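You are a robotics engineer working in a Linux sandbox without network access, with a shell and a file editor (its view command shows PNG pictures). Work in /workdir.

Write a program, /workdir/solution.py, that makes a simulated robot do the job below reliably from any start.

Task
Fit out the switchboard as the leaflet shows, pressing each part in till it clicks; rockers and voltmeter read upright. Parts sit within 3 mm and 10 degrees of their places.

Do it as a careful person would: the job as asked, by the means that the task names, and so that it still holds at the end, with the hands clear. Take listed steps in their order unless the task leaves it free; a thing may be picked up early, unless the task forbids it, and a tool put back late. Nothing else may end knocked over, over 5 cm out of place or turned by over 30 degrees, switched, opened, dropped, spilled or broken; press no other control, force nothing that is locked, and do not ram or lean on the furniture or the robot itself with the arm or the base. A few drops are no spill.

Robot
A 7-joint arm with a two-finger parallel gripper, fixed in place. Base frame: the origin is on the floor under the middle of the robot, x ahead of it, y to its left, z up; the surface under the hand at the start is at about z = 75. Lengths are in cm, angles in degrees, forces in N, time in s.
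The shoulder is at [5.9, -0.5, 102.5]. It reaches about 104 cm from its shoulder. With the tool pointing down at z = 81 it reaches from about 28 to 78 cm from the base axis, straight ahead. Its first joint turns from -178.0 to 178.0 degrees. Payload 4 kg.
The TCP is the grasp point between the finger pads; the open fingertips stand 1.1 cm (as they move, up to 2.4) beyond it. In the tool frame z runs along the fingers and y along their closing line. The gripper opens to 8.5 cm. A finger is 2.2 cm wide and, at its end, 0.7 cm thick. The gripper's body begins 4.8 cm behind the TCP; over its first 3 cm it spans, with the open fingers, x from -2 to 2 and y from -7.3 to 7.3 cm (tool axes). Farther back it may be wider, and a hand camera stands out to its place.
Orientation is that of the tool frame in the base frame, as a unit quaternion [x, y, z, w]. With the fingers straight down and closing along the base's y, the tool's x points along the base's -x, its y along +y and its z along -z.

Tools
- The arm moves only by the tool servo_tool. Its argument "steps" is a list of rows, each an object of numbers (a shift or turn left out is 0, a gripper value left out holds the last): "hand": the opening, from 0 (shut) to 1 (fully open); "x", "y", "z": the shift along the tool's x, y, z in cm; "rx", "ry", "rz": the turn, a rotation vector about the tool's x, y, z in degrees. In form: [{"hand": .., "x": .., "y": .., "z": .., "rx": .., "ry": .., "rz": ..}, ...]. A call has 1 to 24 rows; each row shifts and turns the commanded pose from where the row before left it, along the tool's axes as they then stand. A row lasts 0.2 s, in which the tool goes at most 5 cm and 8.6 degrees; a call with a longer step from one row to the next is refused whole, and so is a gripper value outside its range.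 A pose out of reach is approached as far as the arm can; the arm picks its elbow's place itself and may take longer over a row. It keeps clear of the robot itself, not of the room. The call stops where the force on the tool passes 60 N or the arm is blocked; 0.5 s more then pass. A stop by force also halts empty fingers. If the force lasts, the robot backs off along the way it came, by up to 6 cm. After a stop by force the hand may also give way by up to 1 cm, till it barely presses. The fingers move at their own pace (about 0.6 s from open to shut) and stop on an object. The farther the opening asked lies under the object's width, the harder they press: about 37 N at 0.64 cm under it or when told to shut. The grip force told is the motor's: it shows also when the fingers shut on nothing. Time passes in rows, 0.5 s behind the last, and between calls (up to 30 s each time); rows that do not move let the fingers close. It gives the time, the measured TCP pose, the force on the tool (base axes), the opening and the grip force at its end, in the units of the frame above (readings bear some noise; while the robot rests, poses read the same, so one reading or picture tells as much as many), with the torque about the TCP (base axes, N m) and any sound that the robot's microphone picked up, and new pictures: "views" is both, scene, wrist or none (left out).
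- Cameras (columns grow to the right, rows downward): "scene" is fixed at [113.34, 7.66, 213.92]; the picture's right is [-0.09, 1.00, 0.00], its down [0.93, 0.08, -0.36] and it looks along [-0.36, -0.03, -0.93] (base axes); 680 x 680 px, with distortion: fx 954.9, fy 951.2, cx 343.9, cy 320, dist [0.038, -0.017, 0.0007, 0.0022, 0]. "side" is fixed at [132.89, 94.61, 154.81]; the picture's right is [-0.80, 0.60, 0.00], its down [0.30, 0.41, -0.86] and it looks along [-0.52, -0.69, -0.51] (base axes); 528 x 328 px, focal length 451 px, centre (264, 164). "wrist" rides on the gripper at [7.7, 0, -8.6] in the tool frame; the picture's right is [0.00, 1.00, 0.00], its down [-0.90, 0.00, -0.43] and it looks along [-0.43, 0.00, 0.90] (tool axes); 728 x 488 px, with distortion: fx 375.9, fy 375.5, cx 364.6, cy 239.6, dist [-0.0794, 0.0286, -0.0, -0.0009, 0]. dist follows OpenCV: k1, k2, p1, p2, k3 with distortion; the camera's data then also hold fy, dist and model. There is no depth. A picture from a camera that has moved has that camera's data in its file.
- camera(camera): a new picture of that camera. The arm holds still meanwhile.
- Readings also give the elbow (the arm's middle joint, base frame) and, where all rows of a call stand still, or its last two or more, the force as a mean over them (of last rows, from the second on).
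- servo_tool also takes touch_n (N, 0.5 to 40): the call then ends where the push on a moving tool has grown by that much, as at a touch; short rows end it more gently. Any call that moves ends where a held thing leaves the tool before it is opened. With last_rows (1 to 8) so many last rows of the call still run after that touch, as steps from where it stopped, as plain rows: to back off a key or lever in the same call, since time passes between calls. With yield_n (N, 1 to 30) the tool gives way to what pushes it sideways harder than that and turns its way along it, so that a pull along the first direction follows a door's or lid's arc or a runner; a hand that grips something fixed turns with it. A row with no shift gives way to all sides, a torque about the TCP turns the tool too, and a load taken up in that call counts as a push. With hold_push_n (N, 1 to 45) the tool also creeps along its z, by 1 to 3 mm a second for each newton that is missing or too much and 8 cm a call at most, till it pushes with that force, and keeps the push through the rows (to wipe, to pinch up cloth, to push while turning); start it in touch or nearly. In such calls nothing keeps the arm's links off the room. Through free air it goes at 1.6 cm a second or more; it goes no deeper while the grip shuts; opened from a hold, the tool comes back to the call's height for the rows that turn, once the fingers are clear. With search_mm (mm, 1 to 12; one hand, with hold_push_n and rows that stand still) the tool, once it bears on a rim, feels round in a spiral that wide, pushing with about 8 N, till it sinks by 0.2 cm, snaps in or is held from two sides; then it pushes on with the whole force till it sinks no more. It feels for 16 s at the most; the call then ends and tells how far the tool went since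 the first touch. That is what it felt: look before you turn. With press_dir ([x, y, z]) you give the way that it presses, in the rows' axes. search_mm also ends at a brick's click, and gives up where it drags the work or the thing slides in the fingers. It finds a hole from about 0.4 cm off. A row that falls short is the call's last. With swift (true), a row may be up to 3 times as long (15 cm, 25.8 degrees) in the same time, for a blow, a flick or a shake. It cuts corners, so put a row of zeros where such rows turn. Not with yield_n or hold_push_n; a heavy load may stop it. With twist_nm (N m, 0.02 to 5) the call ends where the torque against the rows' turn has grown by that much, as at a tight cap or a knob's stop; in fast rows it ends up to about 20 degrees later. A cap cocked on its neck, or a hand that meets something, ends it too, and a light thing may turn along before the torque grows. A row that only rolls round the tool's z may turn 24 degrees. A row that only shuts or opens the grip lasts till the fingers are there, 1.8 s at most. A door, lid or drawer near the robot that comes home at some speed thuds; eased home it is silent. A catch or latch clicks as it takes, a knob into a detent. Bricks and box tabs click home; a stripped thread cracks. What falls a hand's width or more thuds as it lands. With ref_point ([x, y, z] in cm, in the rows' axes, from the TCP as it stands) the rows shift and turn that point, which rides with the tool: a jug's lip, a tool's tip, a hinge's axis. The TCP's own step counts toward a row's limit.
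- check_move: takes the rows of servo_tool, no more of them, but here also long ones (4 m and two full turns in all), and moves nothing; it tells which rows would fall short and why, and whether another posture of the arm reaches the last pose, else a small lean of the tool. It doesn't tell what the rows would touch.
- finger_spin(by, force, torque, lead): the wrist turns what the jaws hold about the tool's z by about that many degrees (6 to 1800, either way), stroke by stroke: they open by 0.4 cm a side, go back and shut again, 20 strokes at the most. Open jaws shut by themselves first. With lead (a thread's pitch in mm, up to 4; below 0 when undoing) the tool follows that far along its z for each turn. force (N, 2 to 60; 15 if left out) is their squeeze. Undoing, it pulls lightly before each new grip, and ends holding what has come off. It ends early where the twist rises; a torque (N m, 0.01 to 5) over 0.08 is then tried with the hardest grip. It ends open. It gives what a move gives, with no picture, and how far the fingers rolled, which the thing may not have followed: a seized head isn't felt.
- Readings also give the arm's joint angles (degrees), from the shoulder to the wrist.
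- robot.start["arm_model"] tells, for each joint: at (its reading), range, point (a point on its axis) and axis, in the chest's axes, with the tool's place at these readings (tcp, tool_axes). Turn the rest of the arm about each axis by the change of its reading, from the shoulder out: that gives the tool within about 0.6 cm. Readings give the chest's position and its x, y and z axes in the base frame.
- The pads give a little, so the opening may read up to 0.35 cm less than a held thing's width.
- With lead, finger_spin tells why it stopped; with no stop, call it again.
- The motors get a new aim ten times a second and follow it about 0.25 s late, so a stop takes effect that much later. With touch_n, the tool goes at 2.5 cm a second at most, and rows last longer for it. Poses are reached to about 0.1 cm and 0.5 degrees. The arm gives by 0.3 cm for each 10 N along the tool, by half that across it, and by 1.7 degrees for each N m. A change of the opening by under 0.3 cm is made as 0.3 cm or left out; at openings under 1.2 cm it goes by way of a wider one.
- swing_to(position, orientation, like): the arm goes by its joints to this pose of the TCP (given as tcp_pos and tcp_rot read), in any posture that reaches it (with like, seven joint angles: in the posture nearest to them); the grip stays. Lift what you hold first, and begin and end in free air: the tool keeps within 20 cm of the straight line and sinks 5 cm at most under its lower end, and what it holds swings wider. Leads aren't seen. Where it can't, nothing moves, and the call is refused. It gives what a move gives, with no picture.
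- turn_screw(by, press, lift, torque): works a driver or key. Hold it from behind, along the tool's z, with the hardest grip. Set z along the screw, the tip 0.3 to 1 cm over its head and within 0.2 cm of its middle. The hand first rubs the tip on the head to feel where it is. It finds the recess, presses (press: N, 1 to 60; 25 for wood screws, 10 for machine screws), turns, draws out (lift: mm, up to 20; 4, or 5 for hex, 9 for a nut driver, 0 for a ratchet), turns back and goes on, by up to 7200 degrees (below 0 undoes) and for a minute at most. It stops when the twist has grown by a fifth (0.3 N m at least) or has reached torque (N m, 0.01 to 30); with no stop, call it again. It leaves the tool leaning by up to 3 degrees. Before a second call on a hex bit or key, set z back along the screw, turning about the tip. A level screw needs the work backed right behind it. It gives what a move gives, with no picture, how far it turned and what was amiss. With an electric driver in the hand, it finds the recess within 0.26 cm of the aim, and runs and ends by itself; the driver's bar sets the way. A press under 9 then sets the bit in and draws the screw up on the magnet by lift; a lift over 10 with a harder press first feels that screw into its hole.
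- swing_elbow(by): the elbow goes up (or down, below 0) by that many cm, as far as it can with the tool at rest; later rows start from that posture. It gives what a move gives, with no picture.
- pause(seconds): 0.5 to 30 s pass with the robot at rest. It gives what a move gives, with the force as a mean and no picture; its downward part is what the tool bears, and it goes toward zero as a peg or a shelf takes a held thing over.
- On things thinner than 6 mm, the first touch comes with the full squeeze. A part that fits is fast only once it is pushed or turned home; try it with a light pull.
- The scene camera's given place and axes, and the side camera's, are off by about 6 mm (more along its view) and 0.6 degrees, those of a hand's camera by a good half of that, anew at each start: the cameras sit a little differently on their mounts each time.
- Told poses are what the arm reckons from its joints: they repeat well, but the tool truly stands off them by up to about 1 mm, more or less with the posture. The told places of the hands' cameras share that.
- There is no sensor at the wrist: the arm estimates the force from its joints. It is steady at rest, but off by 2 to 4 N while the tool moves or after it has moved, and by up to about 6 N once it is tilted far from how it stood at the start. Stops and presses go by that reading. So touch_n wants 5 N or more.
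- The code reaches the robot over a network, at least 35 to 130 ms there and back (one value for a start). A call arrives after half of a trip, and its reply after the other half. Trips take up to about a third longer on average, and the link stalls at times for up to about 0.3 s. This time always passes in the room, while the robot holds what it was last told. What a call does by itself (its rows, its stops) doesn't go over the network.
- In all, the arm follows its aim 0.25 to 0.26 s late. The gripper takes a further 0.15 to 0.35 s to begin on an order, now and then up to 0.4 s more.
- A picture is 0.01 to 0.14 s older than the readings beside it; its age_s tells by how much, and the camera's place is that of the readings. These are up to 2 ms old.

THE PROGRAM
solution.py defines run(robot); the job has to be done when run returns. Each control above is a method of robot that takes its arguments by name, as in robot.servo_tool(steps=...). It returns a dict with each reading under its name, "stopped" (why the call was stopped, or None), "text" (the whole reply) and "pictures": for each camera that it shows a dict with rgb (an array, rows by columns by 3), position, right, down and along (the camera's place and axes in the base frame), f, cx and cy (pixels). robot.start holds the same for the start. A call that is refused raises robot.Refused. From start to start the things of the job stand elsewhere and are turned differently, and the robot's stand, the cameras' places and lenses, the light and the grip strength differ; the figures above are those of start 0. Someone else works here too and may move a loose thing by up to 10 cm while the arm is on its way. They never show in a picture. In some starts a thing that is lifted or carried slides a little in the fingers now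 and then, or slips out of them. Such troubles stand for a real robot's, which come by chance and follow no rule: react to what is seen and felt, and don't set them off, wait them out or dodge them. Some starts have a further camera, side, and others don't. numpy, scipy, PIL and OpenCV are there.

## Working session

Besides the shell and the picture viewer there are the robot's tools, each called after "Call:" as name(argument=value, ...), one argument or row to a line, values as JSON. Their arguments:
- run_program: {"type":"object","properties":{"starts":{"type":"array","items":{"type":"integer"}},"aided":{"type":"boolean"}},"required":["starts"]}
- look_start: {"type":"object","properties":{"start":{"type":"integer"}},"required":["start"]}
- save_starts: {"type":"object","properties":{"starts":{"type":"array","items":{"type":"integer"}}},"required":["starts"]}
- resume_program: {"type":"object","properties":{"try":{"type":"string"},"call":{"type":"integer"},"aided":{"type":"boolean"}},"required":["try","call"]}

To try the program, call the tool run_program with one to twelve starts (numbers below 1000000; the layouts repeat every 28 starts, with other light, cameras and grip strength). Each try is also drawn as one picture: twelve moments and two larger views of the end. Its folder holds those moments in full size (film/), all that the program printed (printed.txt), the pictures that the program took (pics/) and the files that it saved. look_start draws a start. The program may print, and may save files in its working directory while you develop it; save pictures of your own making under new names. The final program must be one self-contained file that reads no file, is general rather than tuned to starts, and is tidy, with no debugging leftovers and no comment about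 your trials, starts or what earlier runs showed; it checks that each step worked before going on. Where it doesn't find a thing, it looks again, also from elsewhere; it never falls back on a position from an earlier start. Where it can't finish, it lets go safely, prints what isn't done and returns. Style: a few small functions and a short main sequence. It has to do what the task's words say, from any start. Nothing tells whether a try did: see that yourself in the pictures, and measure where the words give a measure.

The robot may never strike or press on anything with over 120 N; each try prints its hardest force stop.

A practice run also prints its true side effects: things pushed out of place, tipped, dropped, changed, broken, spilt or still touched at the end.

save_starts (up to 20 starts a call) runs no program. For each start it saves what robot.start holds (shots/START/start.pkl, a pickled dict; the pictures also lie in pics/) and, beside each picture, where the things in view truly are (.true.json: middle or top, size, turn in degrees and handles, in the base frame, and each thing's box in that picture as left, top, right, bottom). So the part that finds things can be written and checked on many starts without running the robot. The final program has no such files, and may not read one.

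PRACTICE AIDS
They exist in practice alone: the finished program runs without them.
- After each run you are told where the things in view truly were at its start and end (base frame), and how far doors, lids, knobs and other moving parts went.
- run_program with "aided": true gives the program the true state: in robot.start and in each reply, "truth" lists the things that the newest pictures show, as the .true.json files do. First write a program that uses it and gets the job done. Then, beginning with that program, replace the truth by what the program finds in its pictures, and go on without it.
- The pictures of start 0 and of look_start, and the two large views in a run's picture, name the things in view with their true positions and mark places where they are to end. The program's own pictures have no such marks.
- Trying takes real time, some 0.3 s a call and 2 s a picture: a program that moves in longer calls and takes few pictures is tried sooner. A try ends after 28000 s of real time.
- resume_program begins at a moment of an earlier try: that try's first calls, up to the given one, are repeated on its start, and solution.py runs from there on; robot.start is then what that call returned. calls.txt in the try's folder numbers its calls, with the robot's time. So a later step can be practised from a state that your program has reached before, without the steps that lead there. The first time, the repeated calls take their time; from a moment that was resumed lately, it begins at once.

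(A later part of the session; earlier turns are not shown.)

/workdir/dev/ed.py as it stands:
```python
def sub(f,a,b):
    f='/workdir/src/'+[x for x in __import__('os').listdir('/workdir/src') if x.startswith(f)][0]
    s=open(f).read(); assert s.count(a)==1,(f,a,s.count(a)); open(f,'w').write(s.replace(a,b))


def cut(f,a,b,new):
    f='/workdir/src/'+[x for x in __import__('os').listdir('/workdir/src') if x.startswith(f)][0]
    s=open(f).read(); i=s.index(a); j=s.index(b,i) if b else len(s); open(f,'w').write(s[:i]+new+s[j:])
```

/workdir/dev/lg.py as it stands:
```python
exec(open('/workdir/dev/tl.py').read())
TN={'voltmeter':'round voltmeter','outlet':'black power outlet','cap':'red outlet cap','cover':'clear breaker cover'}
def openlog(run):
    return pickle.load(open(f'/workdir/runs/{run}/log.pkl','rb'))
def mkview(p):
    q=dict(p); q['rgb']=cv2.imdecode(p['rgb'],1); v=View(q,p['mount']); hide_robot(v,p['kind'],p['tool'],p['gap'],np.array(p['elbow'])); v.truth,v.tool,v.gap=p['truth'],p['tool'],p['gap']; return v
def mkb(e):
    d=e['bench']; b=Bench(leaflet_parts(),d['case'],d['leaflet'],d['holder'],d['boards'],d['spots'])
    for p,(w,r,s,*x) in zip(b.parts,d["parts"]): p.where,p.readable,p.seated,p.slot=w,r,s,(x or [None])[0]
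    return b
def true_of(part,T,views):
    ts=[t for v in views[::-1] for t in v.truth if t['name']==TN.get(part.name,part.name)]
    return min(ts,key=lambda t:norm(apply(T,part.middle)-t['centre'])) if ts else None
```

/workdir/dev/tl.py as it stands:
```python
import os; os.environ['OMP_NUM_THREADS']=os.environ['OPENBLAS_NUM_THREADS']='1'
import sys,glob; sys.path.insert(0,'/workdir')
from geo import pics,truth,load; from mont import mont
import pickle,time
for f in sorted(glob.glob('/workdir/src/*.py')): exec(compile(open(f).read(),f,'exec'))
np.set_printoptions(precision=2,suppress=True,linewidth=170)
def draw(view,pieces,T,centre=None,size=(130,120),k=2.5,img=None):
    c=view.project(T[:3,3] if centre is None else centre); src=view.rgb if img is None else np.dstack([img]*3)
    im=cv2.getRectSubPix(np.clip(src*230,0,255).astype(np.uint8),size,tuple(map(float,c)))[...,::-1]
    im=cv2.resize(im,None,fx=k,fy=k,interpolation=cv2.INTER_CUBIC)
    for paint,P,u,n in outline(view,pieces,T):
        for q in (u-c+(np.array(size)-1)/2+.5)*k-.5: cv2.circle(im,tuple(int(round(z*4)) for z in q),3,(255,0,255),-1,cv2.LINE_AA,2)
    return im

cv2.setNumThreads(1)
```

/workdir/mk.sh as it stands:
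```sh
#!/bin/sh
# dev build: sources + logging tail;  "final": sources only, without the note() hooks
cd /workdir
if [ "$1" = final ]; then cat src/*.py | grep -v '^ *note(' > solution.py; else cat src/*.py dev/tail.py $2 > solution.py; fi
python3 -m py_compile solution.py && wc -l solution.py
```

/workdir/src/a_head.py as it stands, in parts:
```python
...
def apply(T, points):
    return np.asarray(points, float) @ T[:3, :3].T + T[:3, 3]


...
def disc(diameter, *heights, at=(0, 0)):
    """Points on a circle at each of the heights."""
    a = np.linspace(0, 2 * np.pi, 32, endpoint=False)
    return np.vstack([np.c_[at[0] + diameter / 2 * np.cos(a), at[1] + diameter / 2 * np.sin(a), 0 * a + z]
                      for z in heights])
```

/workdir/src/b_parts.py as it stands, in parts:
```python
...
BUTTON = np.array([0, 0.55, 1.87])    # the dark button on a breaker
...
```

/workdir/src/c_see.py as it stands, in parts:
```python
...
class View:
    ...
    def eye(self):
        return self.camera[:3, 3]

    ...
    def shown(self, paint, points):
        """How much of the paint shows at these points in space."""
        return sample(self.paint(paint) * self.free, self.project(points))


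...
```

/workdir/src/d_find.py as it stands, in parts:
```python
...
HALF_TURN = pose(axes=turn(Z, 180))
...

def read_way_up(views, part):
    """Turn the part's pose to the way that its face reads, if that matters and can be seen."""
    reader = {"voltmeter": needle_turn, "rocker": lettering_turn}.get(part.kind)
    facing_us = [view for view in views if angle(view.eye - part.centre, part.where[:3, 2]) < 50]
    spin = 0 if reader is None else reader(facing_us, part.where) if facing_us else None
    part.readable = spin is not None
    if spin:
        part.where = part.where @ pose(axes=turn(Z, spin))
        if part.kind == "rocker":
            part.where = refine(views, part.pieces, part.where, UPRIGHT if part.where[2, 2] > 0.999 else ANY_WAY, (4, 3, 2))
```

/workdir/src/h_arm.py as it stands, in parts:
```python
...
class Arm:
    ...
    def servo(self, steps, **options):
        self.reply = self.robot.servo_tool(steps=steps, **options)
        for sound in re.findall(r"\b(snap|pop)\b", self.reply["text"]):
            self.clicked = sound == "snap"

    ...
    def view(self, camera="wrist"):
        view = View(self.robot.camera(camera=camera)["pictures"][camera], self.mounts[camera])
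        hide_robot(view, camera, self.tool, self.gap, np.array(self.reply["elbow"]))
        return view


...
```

```bash
cd /workdir; cat runs/017_start24/trace.txt | sed -e "s/servo_tool //" -e 's/el=.*j7=[-0-9]*//' | cut -c1-190
```

```text
 653.8    #1 n=5  p=[63.29 14.22 84.72] F=[ 0.9 -0.9  0.4] gap=8.51  
 655.5    #3 n=5  p=[59.98 23.89 84.69] F=[ 0.6 -1.5  0.4] gap=8.51  
 655.5 update 0 red breaker size 22 cpu 0.1 seen [ 0.01 -0.04  0.05] tilt 90/90 yaw -100/136
 655.5 PLAN 1 red breaker mat Y w2.0+1.5 tilt 45>45 readable True tip [-0.6   0.    0.68] pick [64.56 21.37 78.57] place [57.02 32.49 79.75] cpu 1.0
 658.2    #5 n=1  p=[59.99 23.88 84.69] F=[ 0.6 -1.5  0.4] gap=3.56  
 660.2    #6 n=7  p=[64.59 21.33 81.59] F=[0.  0.  1.9] gap=3.56  
 661.6    #7 swing_elbow n=0 {'by': 30} p=[64.58 21.35 81.62] F=[1.1 0.1 0.8] gap=3.56  
 661.6 hover 2 sup 0.88 [ 0.01 -0.04  0.05] tilt 90/90 yaw -100/136
 661.6 refit 3 [ 0.01 -0.03  0.05] tilt 90/90 yaw -13/136
 663.7    #9 n=7 {'touch_n': 7} p=[64.52 21.38 78.58] F=[ 0.5 -0.3  2.1] gap=3.56  
 664.9    #10 n=1  p=[64.51 21.38 78.57] F=[ 0.6 -0.3  2.1] gap=2.01  
 666.0    #11 n=3  p=[64.49 21.33 81.53] F=[ 0.9 -0.4  0.4] gap=2.01  
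 669.2    #12 n=12  p=[61.15 27.23 85.27] F=[ 0.1 -1.2  0.8] gap=2.01  
 672.7    #13 n=14  p=[57.1  32.5  82.93] F=[0.1 0.  1.6] gap=2.01  
 672.7 carried 4 sup 0.67 case 0.00 [0.03 0.02 0.04] tilt 0/1 yaw 89/-91
 674.7    #15 n=6 {'touch_n': 7} p=[56.99 32.47 79.99] F=[ 0.2 -1.7  1.5] gap=2.01  
 676.2    #16 n=5 {'hold_push_n': 9} p=[56.99 32.45 79.98] F=[-2.2 -3.7  9.7] gap=2.01  
 677.8    #17 n=5 {'hold_push_n': 3} p=[56.99 32.46 79.99] F=[ 0.3 -1.5  2. ] gap=2.01  
 678.9    #18 n=1  p=[56.99 32.45 79.98] F=[ 0.3 -1.8  1.6] gap=2.81  
 680.1    #19 n=3  p=[57.02 32.49 82.94] F=[ 0.   0.  -0.3] gap=2.81  
 681.6    #20 n=1  p=[57.02 32.49 82.93] F=[ 0.   0.  -0.4] gap=8.51  
 684.6    #21 n=12  p=[56.2  28.19 84.86] F=[0.7 0.7 0.8] gap=8.51  
 687.4    #22 n=11  p=[57.18 25.31 86.07] F=[0.1 0.3 1.3] gap=8.51  
 689.0    #24 n=5  p=[51.92 34.03 86.03] F=[-1.3 -1.5 -0.1] gap=8.51  
 689.0 update 5 red breaker size 22 cpu 0.0 seen [ 0.07 -0.    0.06] tilt 0/0 yaw 89/-90
 689.0 PLAN 6 red breaker seat Y w2.0+1.5 tilt 0>0 readable True tip [-0.    0.    0.85] pick [57.07 34.8  80.63] place [58.78 -8.34 82.28] cpu 0.1
 690.7    #26 n=1  p=[51.92 34.02 86.  ] F=[-1.4 -1.5 -0.1] gap=3.53  
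 692.6    #27 n=7  p=[57.13 34.78 83.63] F=[-0.2 -0.6  1.2] gap=3.53  
 692.6 hover 7 sup 0.75 [ 0.07 -0.    0.06] tilt 0/0 yaw 89/-90
 692.6 refit 8 [ 0.06 -0.    0.06] tilt 0/0 yaw 89/-90
 694.8    #29 n=7 {'touch_n': 7} p=[57.04 34.85 80.61] F=[ 0.4 -0.7  1.5] gap=3.53  
 695.9    #30 n=1  p=[57.04 34.84 80.61] F=[ 0.3 -0.8  1.5] gap=2.01  
 696.8    #31 n=2  p=[57.04 34.83 83.65] F=[-0.1 -0.2 -0.6] gap=2.01  
 700.2    #32 n=14  p=[58.68 -8.36 85.24] F=[-0.7 -1.4  1.7] gap=2.01  
 700.2 carried 9 sup 0.47 case 0.78 [ 0.08  0.03 -0.03] tilt 0/1 yaw 11/-169
 702.3    #34 n=6 {'touch_n': 7} p=[58.79 -8.33 82.65] F=[ 0.2 -1.1  0.2] gap=2.01  
 703.8    #35 n=5 {'hold_push_n': 9} p=[58.82 -8.37 82.41] F=[-2.3 -0.6  9.8] gap=2.01  
 705.4    #36 n=5 {'hold_push_n': 26} p=[58.86 -8.33 82.2 ] F=[-6.7  0.  24.8] gap=2.01  heard: snap 
 706.9    #37 n=5 {'hold_push_n': 4} p=[58.86 -8.32 82.2 ] F=[ 1.6 -1.2  3.2] gap=2.01  
 708.5    #38 n=1  p=[58.75 -8.34 82.  ] F=[-0.5 -1.7  0.7] gap=2.81  
 709.5    #39 n=2  p=[58.75 -8.33 85.06] F=[ 0.   0.  -0.3] gap=2.81  
 710.7    #40 n=3  p=[58.7  -8.3  94.97] F=[ 1.1  0.  -1.6] gap=2.77  
```

```bash
cd /workdir; python3 - <<'E'
exec(open('dev/ed.py').read())
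sub('d_','''def read_way_up(''','''def button_turn(views, T):
    """0 or 180: the end of a breaker at which its dark button shows."""
    ends = [apply(T @ spin, BUTTON + disc(0.2, 0)) for spin in (np.eye(4), HALF_TURN)]
    return 180 * np.argmax([sum(view.shown("dark", end).mean() for view in views) for end in ends])


def read_way_up(''')
sub('d_','"rocker": lettering_turn}','"rocker": lettering_turn, "breaker": button_turn}')
E
cat > dev/t12.py <<'E'
exec(open('/workdir/dev/lg.py').read())
out=[]
for run in sys.argv[1:]:
    L,P=openlog(run); o=[]
    for k,e in enumerate(L):
        if e['tag']!='hover': continue
        b=mkb(e); part=b.parts[e['part']]
        if part.kind!='breaker': continue
        vs=[mkview(P[i]) for i in e['views'][:-1]]; T=part.where
        ends=[apply(T @ spin, BUTTON + disc(0.2, 0)) for spin in (np.eye(4), HALF_TURN)]
        d=[np.mean([v.shown('dark',x).mean() for v in vs]) for x in ends]
        o.append(round(float(d[0]-d[1]),1))
    print(run,o)
E
python3 dev/t12.py $(ls runs | grep -E '^01[457]_')
```

```text
014_start14 [2.5, 2.4, 2.4, 2.3, 2.6]
014_start5 [2.8, 2.8, 2.5, 2.6, 2.8]
014_start6 [2.0, 2.1, 1.9, 2.1, 2.4]
015_start10 [2.6, 2.8, 2.7, 2.6, 2.7]
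015_start11 [2.7, 2.6, 2.6, 2.5, 2.8]
015_start12 [3.0, 2.9, 2.8, 2.8, 2.9]
015_start13 [2.8, 2.9, 2.7, 2.7, 2.8]
015_start15 [2.9, 2.8, 2.7, 2.6, 2.7]
015_start17 [2.3, 2.3, 2.1, 2.3, 2.4]
015_start19 [2.9, 2.8, 2.6, 2.6, 2.7]
015_start20 [2.8, 2.8, 2.5, 2.6, 2.8]
015_start22 [2.7, 2.7, 2.6, 2.6, 2.8]
015_start24 [2.8, 2.9, 2.7]
015_start27 [3.0, 3.0, 2.8, 2.9, 3.0]
015_start9 [2.8, 2.8, 2.6, 2.5, 2.7]
017_start24 [-1.2, -2.6]
```

```bash
cd /workdir; ./mk.sh; ls runs/015_start24; cat runs/015_start24/printed.txt | tail -3; du -sh runs; df -h . | tail -1
```

```text
1651 solution.py
calls.txt
film
film.png
log.pkl
pics
printed.txt
solution.py
trace.txt
red breaker: there is no way to take it
Not fitted: red breaker, red breaker, blue breaker, cover
t 720.0 pics 100
2.5G	runs
/dev/vda        252G  4.3G   77G   6% /
```

Call:
run_program(
  starts=[29,30,31,32,35,36,44,46,49,51,53,54],
  aided=true,
)

```text
start 29: the program ran to its end; ended at 722 s after 460 calls; force stops 0; side effects: none; picture: runs/018_start29/film.png
truly, at the start (base frame, cm): switchboard case middle [59.0, -12.6, 77.3], turned 170.0 degrees; round voltmeter middle [45.7, -49.8, 77.4], turned 90.0 degrees; black power outlet middle [59.2, -37.1, 77.4], turned -5.0 degrees; red outlet cap middle [52.2, -40.6, 76.8], turned -143.0 degrees; green rocker middle [49.7, -29.8, 77.1], turned 67.0 degrees; white rocker middle [56.2, -46.4, 77.1], turned 176.0 degrees; blue rocker middle [60.8, -49.1, 77.1], turned -11.0 degrees; red rocker middle [72.8, -32.0, 76.6], turned 0.0 degrees; yellow rocker middle [63.4, -29.6, 77.1], turned -108.0 degrees; orange breaker middle [58.5, 20.4, 77.5], turned 90.0 degrees; orange breaker middle [58.5, 11.6, 77.5], turned 90.0 degrees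; red breaker middle [58.5, 7.2, 77.5], turned 90.0 degrees; red breaker middle [58.5, 24.8, 77.5], turned 90.0 degrees; blue breaker middle [58.5, 16.0, 77.5], turned 90.0 degrees; clear breaker cover middle [46.2, 22.6, 77.3], turned -75.0 degrees; switchboard leaflet middle [31.8, -11.8, 88.3], turned 89.0 degrees
truly, at the end (base frame, cm): switchboard case middle [59.0, -12.6, 77.3], turned 170.0 degrees; round voltmeter middle [62.7, -20.2, 78.8], turned 171.0 degrees; black power outlet middle [52.8, -18.4, 78.8], turned 3.0 degrees; red outlet cap middle [52.8, -18.4, 80.4], turned -124.0 degrees; green rocker middle [67.6, -14.6, 78.9], turned 170.0 degrees; white rocker middle [63.3, -13.8, 78.9], turned 170.0 degrees; blue rocker middle [58.9, -13.0, 78.9], turned 169.0 degrees; red rocker middle [54.6, -12.2, 78.9], turned 169.0 degrees; yellow rocker middle [50.3, -11.4, 78.9], turned 170.0 degrees; orange breaker middle [64.5, -7.1, 79.2], turned 170.0 degrees; orange breaker middle [68.8, -7.9, 79.2], turned 170.0 degrees; red breaker middle [55.8, -5.5, 79.2], turned 169.0 degrees; red breaker middle [60.2, -6.3, 79.2], turned 169.0 degrees; blue breaker middle [51.5, -4.7, 79.2], turned 170.0 degrees; clear breaker cover middle [60.2, -6.3, 80.4], turned 170.0 degrees; breaker board middle [58.4, 16.0, 76.2], turned 90.0 degrees
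outlet: it has moved
All parts are fitted.
t 721.7 pics 100

start 30: the program ran to its end; ended at 1043 s after 663 calls; force stops 0; side effects: none; picture: runs/018_start30/film.png
truly, at the start (base frame, cm): switchboard case middle [50.7, -53.1, 77.3], turned 45.0 degrees; round voltmeter middle [16.4, -68.3, 77.4], turned -172.0 degrees; black power outlet middle [30.7, -70.0, 77.4], turned 55.0 degrees; red outlet cap middle [40.2, -71.2, 76.8], turned 138.0 degrees; green rocker middle [25.2, -60.4, 77.1], turned 46.0 degrees; white rocker middle [21.8, -75.8, 77.1], turned 116.0 degrees; blue rocker middle [19.7, -62.3, 77.1], turned -123.0 degrees; red rocker middle [34.3, -62.3, 77.1], turned 1.0 degrees; yellow rocker middle [28.5, -51.0, 76.6], turned 74.0 degrees; orange breaker middle [69.7, -26.4, 77.5], turned 46.0 degrees; orange breaker middle [63.6, -32.7, 77.5], turned 46.0 degrees; red breaker middle [60.5, -35.8, 77.5], turned 46.0 degrees; red breaker middle [72.8, -23.2, 77.5], turned 46.0 degrees; blue breaker middle [66.6, -29.5, 77.5], turned 46.0 degrees; clear breaker cover middle [61.0, -17.3, 77.3], turned -102.0 degrees; switchboard leaflet middle [25.8, -32.0, 88.3], turned 45.0 degrees
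truly, at the end (base frame, cm): switchboard case middle [50.7, -53.1, 77.3], turned 45.0 degrees; round voltmeter middle [42.4, -51.8, 78.8], turned 49.0 degrees; black power outlet middle [49.4, -44.7, 78.8], turned 85.0 degrees; red outlet cap middle [49.4, -44.7, 80.4], turned -168.0 degrees; green rocker middle [44.3, -59.0, 78.9], turned 45.0 degrees; white rocker middle [47.4, -55.9, 78.9], turned 45.0 degrees; blue rocker middle [50.5, -52.8, 78.9], turned 45.0 degrees; red rocker middle [53.6, -49.7, 78.9], turned 45.0 degrees; yellow rocker middle [56.7, -46.5, 78.9], turned 45.0 degrees; orange breaker middle [52.2, -60.7, 79.2], turned 45.0 degrees; orange breaker middle [49.1, -63.8, 79.2], turned 46.0 degrees; red breaker middle [58.4, -54.5, 79.2], turned 46.0 degrees; red breaker middle [55.3, -57.6, 79.2], turned 45.0 degrees; blue breaker middle [61.5, -51.3, 79.2], turned 45.0 degrees; clear breaker cover middle [23.5, -66.6, 77.3], turned -135.0 degrees; rocker board middle [28.7, -69.8, 75.4], turned 46.0 degrees
cap: the grip is 0.0 cm wide
cap: the grip is 0.0 cm wide
cover: it slipped out
cover: it did not click
cover: it did not click
cover: it did not click
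cover: it slipped out
cover: it did not click
cover: it did not click
Not fitted: cover
t 1042.7 pics 144

start 31: the program ran to its end; ended at 624 s after 390 calls; force stops 0; side effects: none; picture: runs/018_start31/film.png
truly, at the start (base frame, cm): switchboard case middle [51.6, -48.5, 77.3], turned 45.0 degrees; round voltmeter middle [26.2, -62.9, 77.4], turned 45.0 degrees; black power outlet middle [19.6, -54.7, 77.4], turned 114.0 degrees; red outlet cap middle [31.1, -55.4, 76.8], turned -35.0 degrees; green rocker middle [25.5, -52.3, 77.5], turned 45.0 degrees; white rocker middle [21.2, -67.9, 77.5], turned 45.0 degrees; blue rocker middle [29.1, -43.2, 76.2], turned -176.0 degrees; red rocker middle [38.2, -61.8, 77.1], turned 178.0 degrees; yellow rocker middle [16.9, -61.7, 77.1], turned -178.0 degrees; orange breaker middle [68.3, -19.3, 77.5], turned 45.0 degrees; orange breaker middle [62.1, -25.5, 77.5], turned 45.0 degrees; red breaker middle [58.9, -28.6, 77.5], turned 45.0 degrees; red breaker middle [71.5, -16.2, 77.5], turned 45.0 degrees; blue breaker middle [65.2, -22.4, 77.5], turned 45.0 degrees; clear breaker cover middle [59.2, -16.3, 77.3], turned 45.0 degrees; switchboard leaflet middle [24.0, -28.1, 88.3], turned 46.0 degrees
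truly, at the end (base frame, cm): switchboard case middle [51.7, -48.6, 77.3], turned 45.0 degrees; round voltmeter middle [43.3, -47.3, 78.8], turned 45.0 degrees; black power outlet middle [50.3, -40.2, 78.8], turned 149.0 degrees; red outlet cap middle [50.3, -40.2, 80.4], turned -13.0 degrees; green rocker middle [45.2, -54.5, 78.9], turned 45.0 degrees; white rocker middle [48.3, -51.4, 78.9], turned 45.0 degrees; blue rocker middle [51.4, -48.3, 78.9], turned 45.0 degrees; red rocker middle [54.5, -45.2, 78.9], turned 45.0 degrees; yellow rocker middle [57.6, -42.0, 78.9], turned 46.0 degrees; orange breaker middle [50.0, -59.3, 79.2], turned 45.0 degrees; orange breaker middle [53.1, -56.2, 79.2], turned 46.0 degrees; red breaker middle [59.3, -49.9, 79.2], turned 45.0 degrees; red breaker middle [56.2, -53.1, 79.2], turned 45.0 degrees; blue breaker middle [62.4, -46.8, 79.2], turned 45.0 degrees; clear breaker cover middle [56.2, -53.1, 80.4], turned -135.0 degrees; rocker board middle [26.5, -63.3, 75.4], turned 45.0 degrees
All parts are fitted.
t 624.0 pics 87

start 32: the program ran to its end; ended at 616 s after 400 calls; force stops 0; side effects: none; picture: runs/018_start32/film.png
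truly, at the start (base frame, cm): switchboard case middle [61.0, -2.5, 77.3], turned 90.0 degrees; round voltmeter middle [58.0, -31.0, 77.4], turned 90.0 degrees; black power outlet middle [63.5, -21.4, 77.4], turned 89.0 degrees; red outlet cap middle [69.9, -19.2, 76.8], turned -150.0 degrees; green rocker middle [50.0, -24.0, 77.5], turned 90.0 degrees; white rocker middle [58.8, -25.4, 77.1], turned -5.0 degrees; blue rocker middle [69.6, -25.3, 77.1], turned 72.0 degrees; red rocker middle [47.2, -15.0, 76.2], turned 163.0 degrees; yellow rocker middle [59.6, -37.7, 77.1], turned 133.0 degrees; orange breaker middle [58.1, 29.2, 77.5], turned 90.0 degrees; orange breaker middle [58.2, 20.4, 77.5], turned 90.0 degrees; red breaker middle [58.2, 16.0, 77.5], turned 90.0 degrees; red breaker middle [58.1, 33.6, 77.5], turned 90.0 degrees; blue breaker middle [58.2, 24.8, 77.5], turned 90.0 degrees; clear breaker cover middle [52.2, 24.7, 77.3], turned 95.0 degrees; switchboard leaflet middle [32.5, 3.6, 88.3], turned 88.0 degrees
truly, at the end (base frame, cm): switchboard case middle [61.0, -2.5, 77.3], turned 90.0 degrees; round voltmeter middle [54.2, -7.5, 78.8], turned 94.0 degrees; black power outlet middle [54.2, 2.5, 78.8], turned 102.0 degrees; red outlet cap middle [54.2, 2.5, 80.4], turned -105.0 degrees; green rocker middle [60.6, -11.3, 78.9], turned 90.0 degrees; white rocker middle [60.6, -6.9, 78.9], turned 90.0 degrees; blue rocker middle [60.6, -2.5, 78.9], turned 90.0 degrees; red rocker middle [60.6, 1.9, 78.9], turned 90.0 degrees; yellow rocker middle [60.6, 6.3, 78.9], turned 90.0 degrees; orange breaker middle [67.4, -6.9, 79.2], turned 90.0 degrees; orange breaker middle [67.4, -11.3, 79.2], turned 90.0 degrees; red breaker middle [67.4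, -2.5, 79.2], turned 90.0 degrees; red breaker middle [67.4, 1.9, 79.2], turned 90.0 degrees; blue breaker middle [67.4, 6.3, 79.2], turned 90.0 degrees; clear breaker cover middle [67.4, -2.5, 80.4], turned -90.0 degrees; breaker board middle [58.1, 24.7, 76.2], turned 90.0 degrees
All parts are fitted.
t 615.8 pics 87

start 35: the program ran to its end; ended at 622 s after 388 calls; force stops 0; side effects: none; picture: runs/018_start35/film.png
truly, at the start (base frame, cm): switchboard case middle [63.0, -7.7, 77.3], turned 88.0 degrees; round voltmeter middle [66.4, -24.7, 77.4], turned -156.0 degrees; black power outlet middle [49.0, -40.5, 77.4], turned -27.0 degrees; red outlet cap middle [72.4, -24.9, 76.8], turned 133.0 degrees; green rocker middle [48.6, -26.0, 77.1], turned 5.0 degrees; white rocker middle [55.5, -42.1, 77.1], turned 43.0 degrees; blue rocker middle [51.2, -35.1, 77.5], turned 88.0 degrees; red rocker middle [59.7, -25.5, 77.1], turned -146.0 degrees; yellow rocker middle [57.8, -33.5, 77.1], turned 5.0 degrees; orange breaker middle [58.1, 23.3, 77.5], turned 90.0 degrees; orange breaker middle [58.1, 14.5, 77.5], turned 90.0 degrees; red breaker middle [58.1, 10.1, 77.5], turned 90.0 degrees; red breaker middle [58.1, 27.7, 77.5], turned 90.0 degrees; blue breaker middle [58.1, 18.9, 77.5], turned 90.0 degrees; clear breaker cover middle [49.9, 26.5, 77.3], turned 75.0 degrees; switchboard leaflet middle [31.9, -8.7, 88.3], turned 88.0 degrees
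truly, at the end (base frame, cm): switchboard case middle [63.0, -7.7, 77.3], turned 88.0 degrees; round voltmeter middle [56.0, -12.5, 78.8], turned 90.0 degrees; black power outlet middle [56.4, -2.5, 78.8], turned 14.0 degrees; red outlet cap middle [56.4, -2.5, 80.4], turned 166.0 degrees; green rocker middle [62.3, -16.5, 78.9], turned 87.0 degrees; white rocker middle [62.4, -12.1, 78.9], turned 88.0 degrees; blue rocker middle [62.6, -7.7, 78.9], turned 88.0 degrees; red rocker middle [62.7, -3.3, 78.9], turned 88.0 degrees; yellow rocker middle [62.9, 1.1, 78.9], turned 88.0 degrees; orange breaker middle [69.2, -12.3, 79.2], turned 88.0 degrees; orange breaker middle [69.1, -16.7, 79.2], turned 88.0 degrees; red breaker middle [69.5, -3.6, 79.2], turned 88.0 degrees; red breaker middle [69.4, -7.9, 79.2], turned 88.0 degrees; blue breaker middle [69.7, 0.8, 79.2], turned 88.0 degrees; clear breaker cover middle [69.4, -7.9, 80.4], turned -92.0 degrees; rocker board middle [59.7, -35.4, 75.4], turned 88.0 degrees
All parts are fitted.
t 621.6 pics 83

start 36: the program ran to its end; ended at 689 s after 418 calls; force stops 0; side effects: none; picture: runs/018_start36/film.png
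truly, at the start (base frame, cm): switchboard case middle [63.0, 3.4, 77.3], turned -180.0 degrees; round voltmeter middle [58.5, -25.1, 77.4], turned -68.0 degrees; black power outlet middle [70.4, -21.4, 77.4], turned 88.0 degrees; red outlet cap middle [51.8, -26.0, 76.8], turned -156.0 degrees; green rocker middle [46.1, -17.8, 77.1], turned 131.0 degrees; white rocker middle [56.2, -34.0, 77.5], turned 86.0 degrees; blue rocker middle [45.5, -10.6, 76.2], turned 162.0 degrees; red rocker middle [64.6, -15.8, 77.1], turned 14.0 degrees; yellow rocker middle [56.3, -17.1, 77.1], turned 13.0 degrees; orange breaker middle [57.3, 35.5, 77.5], turned 88.0 degrees; orange breaker middle [57.0, 26.8, 77.5], turned 88.0 degrees; red breaker middle [56.9, 22.4, 77.5], turned 88.0 degrees; red breaker middle [57.4, 39.9, 77.5], turned 88.0 degrees; blue breaker middle [57.1, 31.1, 77.5], turned 88.0 degrees; clear breaker cover middle [45.0, 39.1, 77.3], turned -118.0 degrees; switchboard leaflet middle [31.5, 2.5, 88.3], turned 90.0 degrees
truly, at the end (base frame, cm): switchboard case middle [63.0, 3.4, 77.3], turned -180.0 degrees; round voltmeter middle [68.0, -3.4, 78.8], turned -178.0 degrees; black power outlet middle [58.0, -3.4, 78.8], turned 107.0 degrees; red outlet cap middle [58.0, -3.4, 80.4], turned -124.0 degrees; green rocker middle [71.8, 3.1, 78.9], turned -179.0 degrees; white rocker middle [67.4, 3.0, 78.9], turned 180.0 degrees; blue rocker middle [63.0, 3.0, 78.9], turned -180.0 degrees; red rocker middle [58.6, 3.0, 78.9], turned -180.0 degrees; yellow rocker middle [54.2, 2.9, 78.9], turned -180.0 degrees; orange breaker middle [71.7, 9.9, 79.2], turned -179.0 degrees; orange breaker middle [67.3, 9.8, 79.2], turned -179.0 degrees; red breaker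 middle [62.9, 9.8, 79.2], turned -180.0 degrees; red breaker middle [58.5, 9.8, 79.2], turned -179.0 degrees; blue breaker middle [54.1, 9.7, 79.2], turned -179.0 degrees; clear breaker cover middle [62.9, 9.8, 80.4], turned -180.0 degrees; breaker board middle [56.9, 31.0, 76.2], turned 88.0 degrees
voltmeter: it has moved
All parts are fitted.
t 688.5 pics 88

start 44: the program ran to its end; ended at 652 s after 416 calls; force stops 0; side effects: none; picture: runs/018_start44/film.png
truly, at the start (base frame, cm): switchboard case middle [69.0, -1.4, 77.3], turned 172.0 degrees; round voltmeter middle [58.0, -26.0, 77.4], turned 161.0 degrees; black power outlet middle [48.3, -30.3, 77.4], turned 37.0 degrees; red outlet cap middle [46.9, -24.7, 76.8], turned 2.0 degrees; green rocker middle [46.8, -19.0, 77.1], turned -174.0 degrees; white rocker middle [56.4, -17.0, 76.5], turned 83.0 degrees; blue rocker middle [71.0, -21.6, 76.7], turned 6.0 degrees; red rocker middle [57.6, -36.3, 77.1], turned 16.0 degrees; yellow rocker middle [48.6, -37.8, 77.5], turned 92.0 degrees; orange breaker middle [58.1, 30.3, 77.5], turned 91.0 degrees; orange breaker middle [58.2, 21.5, 77.5], turned 91.0 degrees; red breaker middle [58.3, 17.1, 77.5], turned 91.0 degrees; red breaker middle [58.1, 34.7, 77.5], turned 91.0 degrees; blue breaker middle [58.2, 25.9, 77.5], turned 91.0 degrees; clear breaker cover middle [49.7, 25.8, 77.3], turned 91.0 degrees; rocker board middle [56.9, -30.6, 75.4], turned 92.0 degrees
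truly, at the end (base frame, cm): switchboard case middle [69.0, -1.4, 77.3], turned 172.0 degrees; round voltmeter middle [73.0, -8.9, 78.8], turned 171.0 degrees; black power outlet middle [63.1, -7.4, 78.8], turned 60.0 degrees; red outlet cap middle [63.1, -7.4, 80.4], turned 36.0 degrees; green rocker middle [77.7, -3.1, 78.9], turned 172.0 degrees; white rocker middle [73.3, -2.5, 78.9], turned 171.0 degrees; blue rocker middle [69.0, -1.8, 78.9], turned 171.0 degrees; red rocker middle [64.6, -1.2, 78.9], turned 172.0 degrees; yellow rocker middle [60.3, -0.6, 78.9], turned 172.0 degrees; orange breaker middle [74.3, 4.3, 79.2], turned 172.0 degrees; orange breaker middle [78.6, 3.6, 79.2], turned 171.0 degrees; red breaker middle [69.9, 4.9, 79.2], turned 172.0 degrees; red breaker middle [65.6, 5.5, 79.2], turned 172.0 degrees; blue breaker middle [61.2, 6.2, 79.2], turned 172.0 degrees; clear breaker cover middle [69.9, 4.9, 80.4], turned -8.0 degrees; breaker board middle [58.1, 25.9, 76.2], turned 91.0 degrees
All parts are fitted.
t 651.9 pics 91

start 46: the program ran to its end; ended at 938 s after 441 calls; force stops 0; side effects: none; picture: runs/018_start46/film.png
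truly, at the start (base frame, cm): switchboard case middle [53.1, -53.4, 77.3], turned 127.0 degrees; round voltmeter middle [39.5, -67.4, 77.4], turned -114.0 degrees; black power outlet middle [25.1, -74.6, 77.4], turned 45.0 degrees; red outlet cap middle [32.5, -55.4, 76.0], turned -117.0 degrees; green rocker middle [35.0, -63.6, 77.1], turned 160.0 degrees; white rocker middle [14.9, -71.5, 77.1], turned 54.0 degrees; blue rocker middle [17.4, -63.6, 77.1], turned 131.0 degrees; red rocker middle [25.6, -48.4, 76.2], turned -56.0 degrees; yellow rocker middle [22.5, -65.7, 77.1], turned 79.0 degrees; orange breaker middle [66.4, -23.4, 77.5], turned 45.0 degrees; orange breaker middle [60.2, -29.6, 77.5], turned 45.0 degrees; red breaker middle [57.1, -32.7, 77.5], turned 45.0 degrees; red breaker middle [69.5, -20.3, 77.5], turned 45.0 degrees; blue breaker middle [63.3, -26.5, 77.5], turned 45.0 degrees; clear breaker cover middle [58.4, -12.4, 77.3], turned -157.0 degrees; switchboard leaflet middle [22.6, -30.1, 88.3], turned 42.0 degrees
truly, at the end (base frame, cm): switchboard case middle [53.1, -53.4, 77.3], turned 127.0 degrees; round voltmeter middle [57.0, -38.1, 77.2], turned -48.0 degrees; black power outlet middle [25.1, -74.6, 77.4], turned 45.0 degrees; red outlet cap middle [32.5, -55.4, 76.0], turned -117.0 degrees; green rocker middle [35.0, -63.6, 77.1], turned 160.0 degrees; white rocker middle [14.9, -71.5, 77.1], turned 54.0 degrees; blue rocker middle [17.4, -63.6, 77.1], turned 131.0 degrees; red rocker middle [25.6, -48.4, 76.2], turned -56.0 degrees; yellow rocker middle [22.5, -65.7, 77.1], turned 79.0 degrees; orange breaker middle [66.4, -23.4, 77.5], turned 45.0 degrees; orange breaker middle [60.2, -29.6, 77.5], turned 45.0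 degrees; red breaker middle [57.1, -32.7, 77.5], turned 45.0 degrees; red breaker middle [69.5, -20.3, 77.5], turned 45.0 degrees; blue breaker middle [63.3, -26.5, 77.5], turned 45.0 degrees; clear breaker cover middle [58.4, -12.4, 77.3], turned -157.0 degrees; rocker board middle [23.0, -66.8, 75.4], turned 45.0 degrees
voltmeter: it slipped out
voltmeter: it slipped out
voltmeter: it was not found
voltmeter: it was not found
voltmeter: it was not found
voltmeter: it was not found
voltmeter: it was not found
Not fitted: voltmeter, outlet, cap, green rocker, white rocker, blue rocker, red rocker, yellow rocker, orange breaker, orange breaker, red breaker, red breaker, blue breaker, cover
t 938.0 pics 172

start 49: the program ran to its end; ended at 774 s after 489 calls; force stops 0; side effects: none; picture: runs/018_start49/film.png
truly, at the start (base frame, cm): switchboard case middle [37.0, -52.7, 77.3], turned 142.0 degrees; round voltmeter middle [27.7, -69.6, 77.4], turned 78.0 degrees; black power outlet middle [35.5, -74.1, 76.5], turned -99.0 degrees; red outlet cap middle [21.0, -62.4, 76.8], turned 97.0 degrees; green rocker middle [10.2, -59.9, 76.6], turned 134.0 degrees; white rocker middle [7.9, -78.1, 77.1], turned -119.0 degrees; blue rocker middle [14.9, -67.6, 77.1], turned 155.0 degrees; red rocker middle [17.4, -56.8, 76.8], turned 58.0 degrees; yellow rocker middle [-0.1, -69.0, 76.6], turned 145.0 degrees; orange breaker middle [59.3, -30.5, 77.5], turned 45.0 degrees; orange breaker middle [53.1, -36.7, 77.5], turned 45.0 degrees; red breaker middle [50.0, -39.8, 77.5], turned 45.0 degrees; red breaker middle [62.4, -27.3, 77.5], turned 45.0 degrees; blue breaker middle [56.2, -33.6, 77.5], turned 45.0 degrees; clear breaker cover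 middle [50.2, -27.6, 77.3], turned 45.0 degrees; switchboard leaflet middle [17.5, -34.1, 88.3], turned 46.0 degrees
truly, at the end (base frame, cm): switchboard case middle [37.0, -52.7, 77.3], turned 142.0 degrees; round voltmeter middle [36.8, -61.1, 78.8], turned 144.0 degrees; black power outlet middle [28.9, -55.0, 78.8], turned -93.0 degrees; red outlet cap middle [28.9, -55.0, 80.4], turned 105.0 degrees; green rocker middle [43.7, -58.4, 78.9], turned 142.0 degrees; white rocker middle [40.2, -55.7, 78.9], turned 142.0 degrees; blue rocker middle [36.8, -53.0, 78.9], turned 142.0 degrees; red rocker middle [33.3, -50.3, 78.9], turned 142.0 degrees; yellow rocker middle [29.8, -47.6, 78.9], turned 142.0 degrees; orange breaker middle [47.9, -53.1, 79.2], turned 142.0 degrees; orange breaker middle [44.4, -50.4, 79.2], turned 142.0 degrees; red breaker middle [41.0, -47.7, 79.2], turned 142.0 degrees; red breaker middle [37.5, -44.9, 79.2], turned 142.0 degrees; blue breaker middle [34.0, -42.2, 79.2], turned 143.0 degrees; clear breaker cover middle [41.0, -47.7, 80.4], turned -38.0 degrees; breaker board middle [56.1, -33.5, 76.2], turned 45.0 degrees
All parts are fitted.
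t 774.1 pics 103

start 51: the program ran to its end; ended at 426 s after 178 calls; force stops 0; side effects: none; picture: runs/018_start51/film.png
truly, at the start (base frame, cm): switchboard case middle [46.5, -51.8, 77.3], turned 48.0 degrees; round voltmeter middle [24.5, -68.2, 77.4], turned 104.0 degrees; black power outlet middle [28.7, -78.1, 77.4], turned 45.0 degrees; red outlet cap middle [34.3, -72.5, 76.8], turned 45.0 degrees; green rocker middle [19.1, -64.7, 77.1], turned -121.0 degrees; white rocker middle [17.4, -68.7, 77.1], turned 48.0 degrees; blue rocker middle [22.3, -54.0, 76.6], turned 135.0 degrees; red rocker middle [27.8, -58.8, 77.1], turned -48.0 degrees; yellow rocker middle [35.4, -66.2, 77.1], turned 160.0 degrees; orange breaker middle [69.7, -25.9, 77.5], turned 45.0 degrees; orange breaker middle [63.5, -32.2, 77.5], turned 45.0 degrees; red breaker middle [60.5, -35.3, 77.5], turned 45.0 degrees; red breaker middle [72.8, -22.8, 77.5], turned 45.0 degrees; blue breaker middle [66.6, -29.0, 77.5], turned 45.0 degrees; clear breaker cover middle [60.6, -23.1, 77.3], turned 45.0 degrees; switchboard leaflet middle [33.7, -26.2, 88.3], turned 42.0 degrees
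truly, at the end (base frame, cm): switchboard case middle [46.5, -51.8, 77.3], turned 48.0 degrees; round voltmeter middle [24.5, -68.2, 77.4], turned 104.0 degrees; black power outlet middle [28.7, -78.1, 77.4], turned 45.0 degrees; red outlet cap middle [34.3, -72.5, 76.8], turned 45.0 degrees; green rocker middle [19.1, -64.7, 77.1], turned -121.0 degrees; white rocker middle [17.4, -68.7, 77.1], turned 48.0 degrees; blue rocker middle [22.3, -54.0, 76.6], turned 135.0 degrees; red rocker middle [27.8, -58.8, 77.1], turned -48.0 degrees; yellow rocker middle [35.4, -66.2, 77.1], turned 160.0 degrees; orange breaker middle [69.7, -25.9, 77.5], turned 45.0 degrees; orange breaker middle [63.5, -32.2, 77.5], turned 45.0 degrees; red breaker middle [60.5, -35.3, 77.5], turned 45.0 degrees; red breaker middle [72.8, -22.8, 77.5], turned 45.0 degrees; blue breaker middle [66.6, -29.0, 77.5], turned 45.0 degrees; clear breaker cover middle [60.6, -23.1, 77.3], turned 45.0 degrees; rocker board middle [26.5, -70.3, 75.4], turned 45.0 degrees
voltmeter: it has moved
voltmeter: it has moved
voltmeter: it has moved
voltmeter: it has moved
voltmeter: it was not found
voltmeter: it has moved
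voltmeter: it has moved
Not fitted: voltmeter, outlet, cap, green rocker, white rocker, blue rocker, red rocker, yellow rocker, orange breaker, orange breaker, red breaker, red breaker, blue breaker, cover
t 426.2 pics 70

start 53: the program ran to its end; ended at 772 s after 464 calls; force stops 0; side effects: none; picture: runs/018_start53/film.png
truly, at the start (base frame, cm): switchboard case middle [61.9, 1.0, 77.3], turned -95.0 degrees; round voltmeter middle [56.2, -26.2, 77.4], turned -171.0 degrees; black power outlet middle [58.1, -32.8, 77.4], turned -29.0 degrees; red outlet cap middle [62.2, -19.2, 76.8], turned -29.0 degrees; green rocker middle [48.9, -21.3, 77.1], turned -121.0 degrees; white rocker middle [47.7, -32.4, 77.1], turned 101.0 degrees; blue rocker middle [44.3, -13.3, 76.6], turned 169.0 degrees; red rocker middle [71.1, -18.2, 77.1], turned 134.0 degrees; yellow rocker middle [56.3, -18.6, 77.1], turned 36.0 degrees; orange breaker middle [58.1, 34.8, 77.5], turned 88.0 degrees; orange breaker middle [57.9, 26.0, 77.5], turned 88.0 degrees; red breaker middle [57.8, 21.7, 77.5], turned 88.0 degrees; red breaker middle [58.2, 39.2, 77.5], turned 88.0 degrees; blue breaker middle [58.0, 30.4, 77.5], turned 88.0 degrees; clear breaker cover middle [48.9, 33.9, 77.3], turned -100.0 degrees; breaker board middle [58.0, 30.4, 76.2], turned 88.0 degrees
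truly, at the end (base frame, cm): switchboard case middle [61.9, 1.0, 77.3], turned -95.0 degrees; round voltmeter middle [69.1, 5.3, 78.8], turned -95.0 degrees; black power outlet middle [68.2, -4.6, 78.8], turned -4.0 degrees; red outlet cap middle [68.2, -4.6, 80.4], turned -19.0 degrees; green rocker middle [63.1, 9.7, 78.9], turned -95.0 degrees; white rocker middle [62.7, 5.3, 78.9], turned -95.0 degrees; blue rocker middle [62.3, 1.0, 78.9], turned -95.0 degrees; red rocker middle [61.9, -3.4, 78.9], turned -95.0 degrees; yellow rocker middle [61.5, -7.8, 78.9], turned -95.0 degrees; orange breaker middle [56.4, 10.4, 79.2], turned -95.0 degrees; orange breaker middle [55.9, 6.0, 79.2], turned -96.0 degrees; red breaker middle [55.5, 1.6, 79.2], turned -95.0 degrees; red breaker middle [55.1, -2.8, 79.2], turned -96.0 degrees; blue breaker middle [54.7, -7.2, 79.2], turned -96.0 degrees; clear breaker cover middle [55.5, 1.6, 80.4], turned -95.0 degrees; switchboard leaflet middle [31.5, 2.5, 88.3], turned 90.0 degrees
All parts are fitted.
t 771.5 pics 95

start 54: the program ran to its end; ended at 774 s after 470 calls; force stops 0; side effects: none; picture: runs/018_start54/film.png
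truly, at the start (base frame, cm): switchboard case middle [56.6, -44.4, 77.3], turned 145.0 degrees; round voltmeter middle [24.4, -65.9, 77.4], turned 34.0 degrees; black power outlet middle [41.4, -58.6, 77.4], turned -172.0 degrees; red outlet cap middle [28.3, -55.4, 76.8], turned -36.0 degrees; green rocker middle [24.4, -48.3, 77.1], turned -3.0 degrees; white rocker middle [44.4, -65.9, 76.7], turned -48.0 degrees; blue rocker middle [32.8, -39.9, 76.2], turned 23.0 degrees; red rocker middle [34.1, -50.4, 77.1], turned 28.0 degrees; yellow rocker middle [18.7, -57.1, 77.1], turned 21.0 degrees; orange breaker middle [71.4, -15.2, 77.5], turned 44.0 degrees; orange breaker middle [65.1, -21.3, 77.5], turned 44.0 degrees; red breaker middle [61.9, -24.4, 77.5], turned 44.0 degrees; red breaker middle [74.6, -12.2, 77.5], turned 44.0 degrees; blue breaker middle [68.3, -18.3, 77.5], turned 44.0 degrees; clear breaker cover middle [63.5, -11.8, 77.3], turned -124.0 degrees; switchboard leaflet middle [31.1, -20.5, 88.3], turned 45.0 degrees
truly, at the end (base frame, cm): switchboard case middle [56.6, -44.4, 77.3], turned 145.0 degrees; round voltmeter middle [56.7, -52.9, 78.8], turned 146.0 degrees; black power outlet middle [48.6, -47.1, 78.8], turned -159.0 degrees; red outlet cap middle [48.6, -47.1, 80.4], turned -16.0 degrees; green rocker middle [63.5, -49.9, 78.9], turned 145.0 degrees; white rocker middle [59.9, -47.3, 78.9], turned 145.0 degrees; blue rocker middle [56.3, -44.8, 78.9], turned 145.0 degrees; red rocker middle [52.7, -42.2, 78.9], turned 145.0 degrees; yellow rocker middle [49.2, -39.7, 78.9], turned 145.0 degrees; orange breaker middle [67.5, -44.3, 79.2], turned 144.0 degrees; orange breaker middle [63.9, -41.8, 79.2], turned 145.0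 degrees; red breaker middle [60.3, -39.2, 79.2], turned 145.0 degrees; red breaker middle [56.7, -36.7, 79.2], turned 145.0 degrees; blue breaker middle [53.1, -34.1, 79.2], turned 145.0 degrees; clear breaker cover middle [60.3, -39.2, 80.4], turned 145.0 degrees; breaker board middle [68.2, -18.3, 76.2], turned 44.0 degrees
white rocker: it has moved
All parts are fitted.
t 774.0 pics 96
```

```bash
cd /workdir; echo ==51; grep -v '#[0-9]' runs/018_start51/trace.txt | head -16 | cut -c1-170; echo ==46; grep -E -v '#[0-9].*(n=[0-9]+  p|swing).* $' runs/018_start46/trace.txt | head -34 | sed -e "s/servo_tool //" -e 's/el=.*j7=[-0-9]*//' | cut -c1-190; echo ==30; grep -v '#[0-9]' runs/018_start30/trace.txt | grep -A3 -E ' cap ' | head -24| cut -c1-170
```

```text
==51
  31.4 update 0 None size 44 cpu 11.3 ['red breaker', 'red breaker', 'orange breaker', 'orange breaker', 'blue breaker'] 
  49.0 update 1 None size 44 cpu 13.3 ['cap', 'blue rocker', 'red rocker', 'voltmeter', 'outlet', 'yellow rocker'] 
  66.0 update 2 voltmeter size 22 cpu 6.2 seen [ 0.03 -0.02 -0.01] tilt 0/0 yaw 0/104
  66.0 PLAN 3 voltmeter seat Y w3.7+1.5 tilt 0>0 readable True tip [ 0.   -0.    0.33] pick [ 24.53 -68.22  80.3 ] place [ 38.13 -51.06  81.64] cpu 1.7
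  77.8 hover 4 sup 0.00 [ 0.03 -0.02 -0.01] tilt 0/0 yaw 102/104
  77.8 SETBACK voltmeter <run_path>.Setback: it has moved
  85.4 update 5 voltmeter size 22 cpu 5.3 NOT SEEN [ 0.03 -0.02 -0.01] tilt 0/0 yaw 102/104
  95.3 update 6 voltmeter size 44 cpu 6.9 seen [-0.01 -0.02 -0.01] tilt 0/0 yaw 4/104
 108.1 update 7 voltmeter size 22 cpu 5.9 NOT SEEN [-0.01 -0.02 -0.01] tilt 0/0 yaw 4/104
 128.2 update 8 voltmeter size 44 cpu 7.1 seen [ 0.   -0.02 -0.01] tilt 0/0 yaw -1/104
 140.1 update 9 voltmeter size 22 cpu 5.8 seen [-0.02 -0.06 -0.01] tilt 0/0 yaw -9/104
 140.1 PLAN 10 voltmeter seat Y w3.7+1.5 tilt 0>0 readable True tip [-0.    0.    0.33] pick [ 24.48 -68.26  80.3 ] place [ 38.13 -51.06  81.64] cpu 1.3
 150.8 hover 11 sup 0.08 [-0.02 -0.06 -0.01] tilt 0/0 yaw 105/104
 150.8 SETBACK voltmeter <run_path>.Setback: it has moved
 159.4 update 12 voltmeter size 22 cpu 7.8 seen [ 0.09  0.03 -0.01] tilt 0/0 yaw -8/104
 159.4 PLAN 13 voltmeter seat Y w3.7+1.5 tilt 0>0 readable True tip [ 0.   -0.    0.33] pick [ 24.59 -68.17  80.3 ] place [ 38.13 -51.06  81.64] cpu 1.1
==46
  30.2 update 0 None size 44 cpu 9.0 ['orange breaker', 'red breaker', 'red breaker', 'orange breaker', 'blue breaker', 'cover'] 
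  45.4 update 1 None size 44 cpu 12.5 ['cap', 'outlet', 'green rocker', 'white rocker', 'red rocker', 'yellow rocker', 'voltmeter', 'blue rocker'] 
  61.9 update 2 voltmeter size 22 cpu 2.7 seen [-0.05  0.04 -0.01] tilt 0/0 yaw -5/-114
  61.9 PLAN 3 voltmeter seat X w3.7+1.5 tilt 23>23 readable True tip [ 0.03 -0.05  0.77] pick [ 38.51 -67.45  80.56] place [ 50.99 -60.6   81.9 ] cpu 0.9
  70.0 hover 4 sup 0.79 [-0.05  0.04 -0.01] tilt 0/0 yaw -115/-114
  70.0 refit 5 [-0.05  0.04 -0.01] tilt 0/0 yaw -116/-114
  72.0    #31 n=6 {'touch_n': 7} p=[ 38.5  -67.46  80.58] F=[2.  0.1 1.8] gap=5.2  
  76.7    #34 n=12  p=[ 41.6  -64.75  85.99] F=[ 0.7 -0.3 -0.2] gap=0.0  stopped in row 6: the held thing left the tool; the commanded pose is now the measured one
  77.4 SETBACK voltmeter <run_path>.Setback: it slipped out
  85.9 update 6 voltmeter size 22 cpu 2.6 seen [-0.08  0.09  0.05] tilt 76/76 yaw -60/-80
  91.7 update 7 voltmeter size 22 cpu 1.7 seen [-0.06  0.08  0.05] tilt 76/76 yaw -59/-80
  91.7 PLAN 8 voltmeter mat Y w3.7+1.5 tilt 23>52 readable False tip [-0.31 -0.31  0.3 ] pick [ 39.13 -59.68  78.58] place [ 63.86 -37.15  79.36] cpu 2.7
 103.4 hover 9 sup 0.48 [-0.06  0.08  0.05] tilt 76/76 yaw -59/-80
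 103.4 refit 10 [-0.06  0.11  0.05] tilt 76/76 yaw -60/-80
 105.5    #52 n=7 {'touch_n': 7} p=[ 39.16 -59.6   78.56] F=[ 1.4 -1.5  0.7] gap=5.24  
 116.1 carried 11 sup 0.61 case 0.97 [0.02 0.05 0.12] tilt 0/1 yaw 30/-43
 118.2    #59 n=7 {'touch_n': 7} p=[ 63.85 -37.21  79.45] F=[-2.8  0.5  2.9] gap=3.68  
 132.8 update 12 voltmeter size 22 cpu 1.2 seen [-0.06 -0.04 -0.01] tilt 0/0 yaw -4/-43
 132.8 PLAN 13 voltmeter mat X w3.7+1.5 tilt 38>38 readable True tip [ 0.17 -0.29  0.19] pick [ 63.65 -37.59  79.68] place [ 63.5  -36.53  79.24] cpu 3.9
 143.6 hover 14 sup 0.62 [-0.06 -0.04 -0.01] tilt 0/0 yaw -42/-43
 143.6 refit 15 [-0.06 -0.05 -0.01] tilt 0/0 yaw -44/-43
 145.8    #73 n=7 {'touch_n': 7} p=[ 63.71 -37.58  79.64] F=[-0.6  1.  -0.8] gap=5.24  
 156.8 carried 16 sup 0.31 case 0.95 [-0.01 -0.03  0.07] tilt 76/76 yaw 172/173
 158.9    #80 n=7 {'touch_n': 7} p=[ 63.58 -36.48  79.24] F=[-1.   1.6  2.7] gap=3.68  
 171.4 update 17 voltmeter size 22 cpu 2.3 seen [-0.04 -0.03  0.05] tilt 76/76 yaw -1/172
 171.4 PLAN 18 voltmeter mat X w3.7+1.5 tilt 34>45 readable False tip [-0.01  0.03 -0.11] pick [ 64.1  -37.07  79.58] place [ 62.7  -37.12  79.18] cpu 1.9
 183.6 hover 19 sup 0.33 [-0.04 -0.03  0.05] tilt 76/76 yaw -1/172
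 183.6 refit 20 [-0.05 -0.03  0.05] tilt 76/76 yaw -1/172
 185.8    #94 n=7 {'touch_n': 7} p=[ 64.09 -37.01  79.51] F=[-1.1  0.4 -1.7] gap=5.24  
 189.9    #97 n=12  p=[ 63.59 -40.71  84.44] F=[-1.8  0.5  1.1] gap=0.0  stopped in row 5: the held thing left the tool; the commanded pose is now the measured one
 190.7 SETBACK voltmeter <run_path>.Setback: it slipped out
 198.0 update 21 voltmeter size 22 cpu 2.2 NOT SEEN [ 6.33 -4.22  0.44] tilt 77/158 yaw 22/-48
 205.0 update 22 voltmeter size 44 cpu 2.0 NOT SEEN ?
 205.0 update 23 voltmeter size 44 cpu 3.2 NOT SEEN ?
==30
 132.6 update 12 cap size 22 cpu 0.4 seen [-0.06 -0.01  0.04] tilt 0/0 yaw -4/138
 132.6 PLAN 13 cap seat X w3.3+1.5 tilt 15>15 readable True tip [-0.02  0.03  0.68] pick [ 39.86 -70.63  79.7 ] place [ 48.94 -44.25  83.15] cpu 1.3
 137.4 hover 14 sup 0.90 [-0.06 -0.01  0.04] tilt 0/0 yaw -4/138
 137.4 refit 15 [-0.06 -0.02  0.04] tilt 0/0 yaw -3/138
 141.0 SETBACK cap <run_path>.Setback: the grip is 0.0 cm wide
 150.7 update 16 cap size 22 cpu 0.5 seen [-0.01  0.03  0.04] tilt 0/0 yaw -2/173
 150.7 PLAN 17 cap seat X w3.3+1.5 tilt 15>15 readable True tip [-0.02  0.03  0.68] pick [ 41.19 -71.2   79.7 ] place [ 48.94 -44.25  83.15] cpu 1.2
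 155.7 hover 18 sup 0.85 [-0.01  0.03  0.04] tilt 0/0 yaw -2/173
 155.7 refit 19 [-0.01 -0.01  0.04] tilt 0/0 yaw -1/173
 159.3 SETBACK cap <run_path>.Setback: the grip is 0.0 cm wide
 168.9 update 20 cap size 22 cpu 0.2 seen [-0.04  0.07  0.04] tilt 0/0 yaw 3/-178
 168.9 PLAN 21 cap seat X w3.3+1.5 tilt 23>23 readable True tip [-0.22  0.38  0.3 ] pick [ 41.33 -72.1   79.22] place [ 48.44 -43.76  82.67] cpu 1.1
 173.5 hover 22 sup 0.89 [-0.04  0.07  0.04] tilt 0/0 yaw 3/-178
 173.5 refit 23 [-0.04  0.05  0.04] tilt 0/0 yaw 5/-178
 181.2 carried 24 sup 0.76 case 0.83 [ 0.03  0.01 -0.  ] tilt 0/0 yaw 15/-167
```

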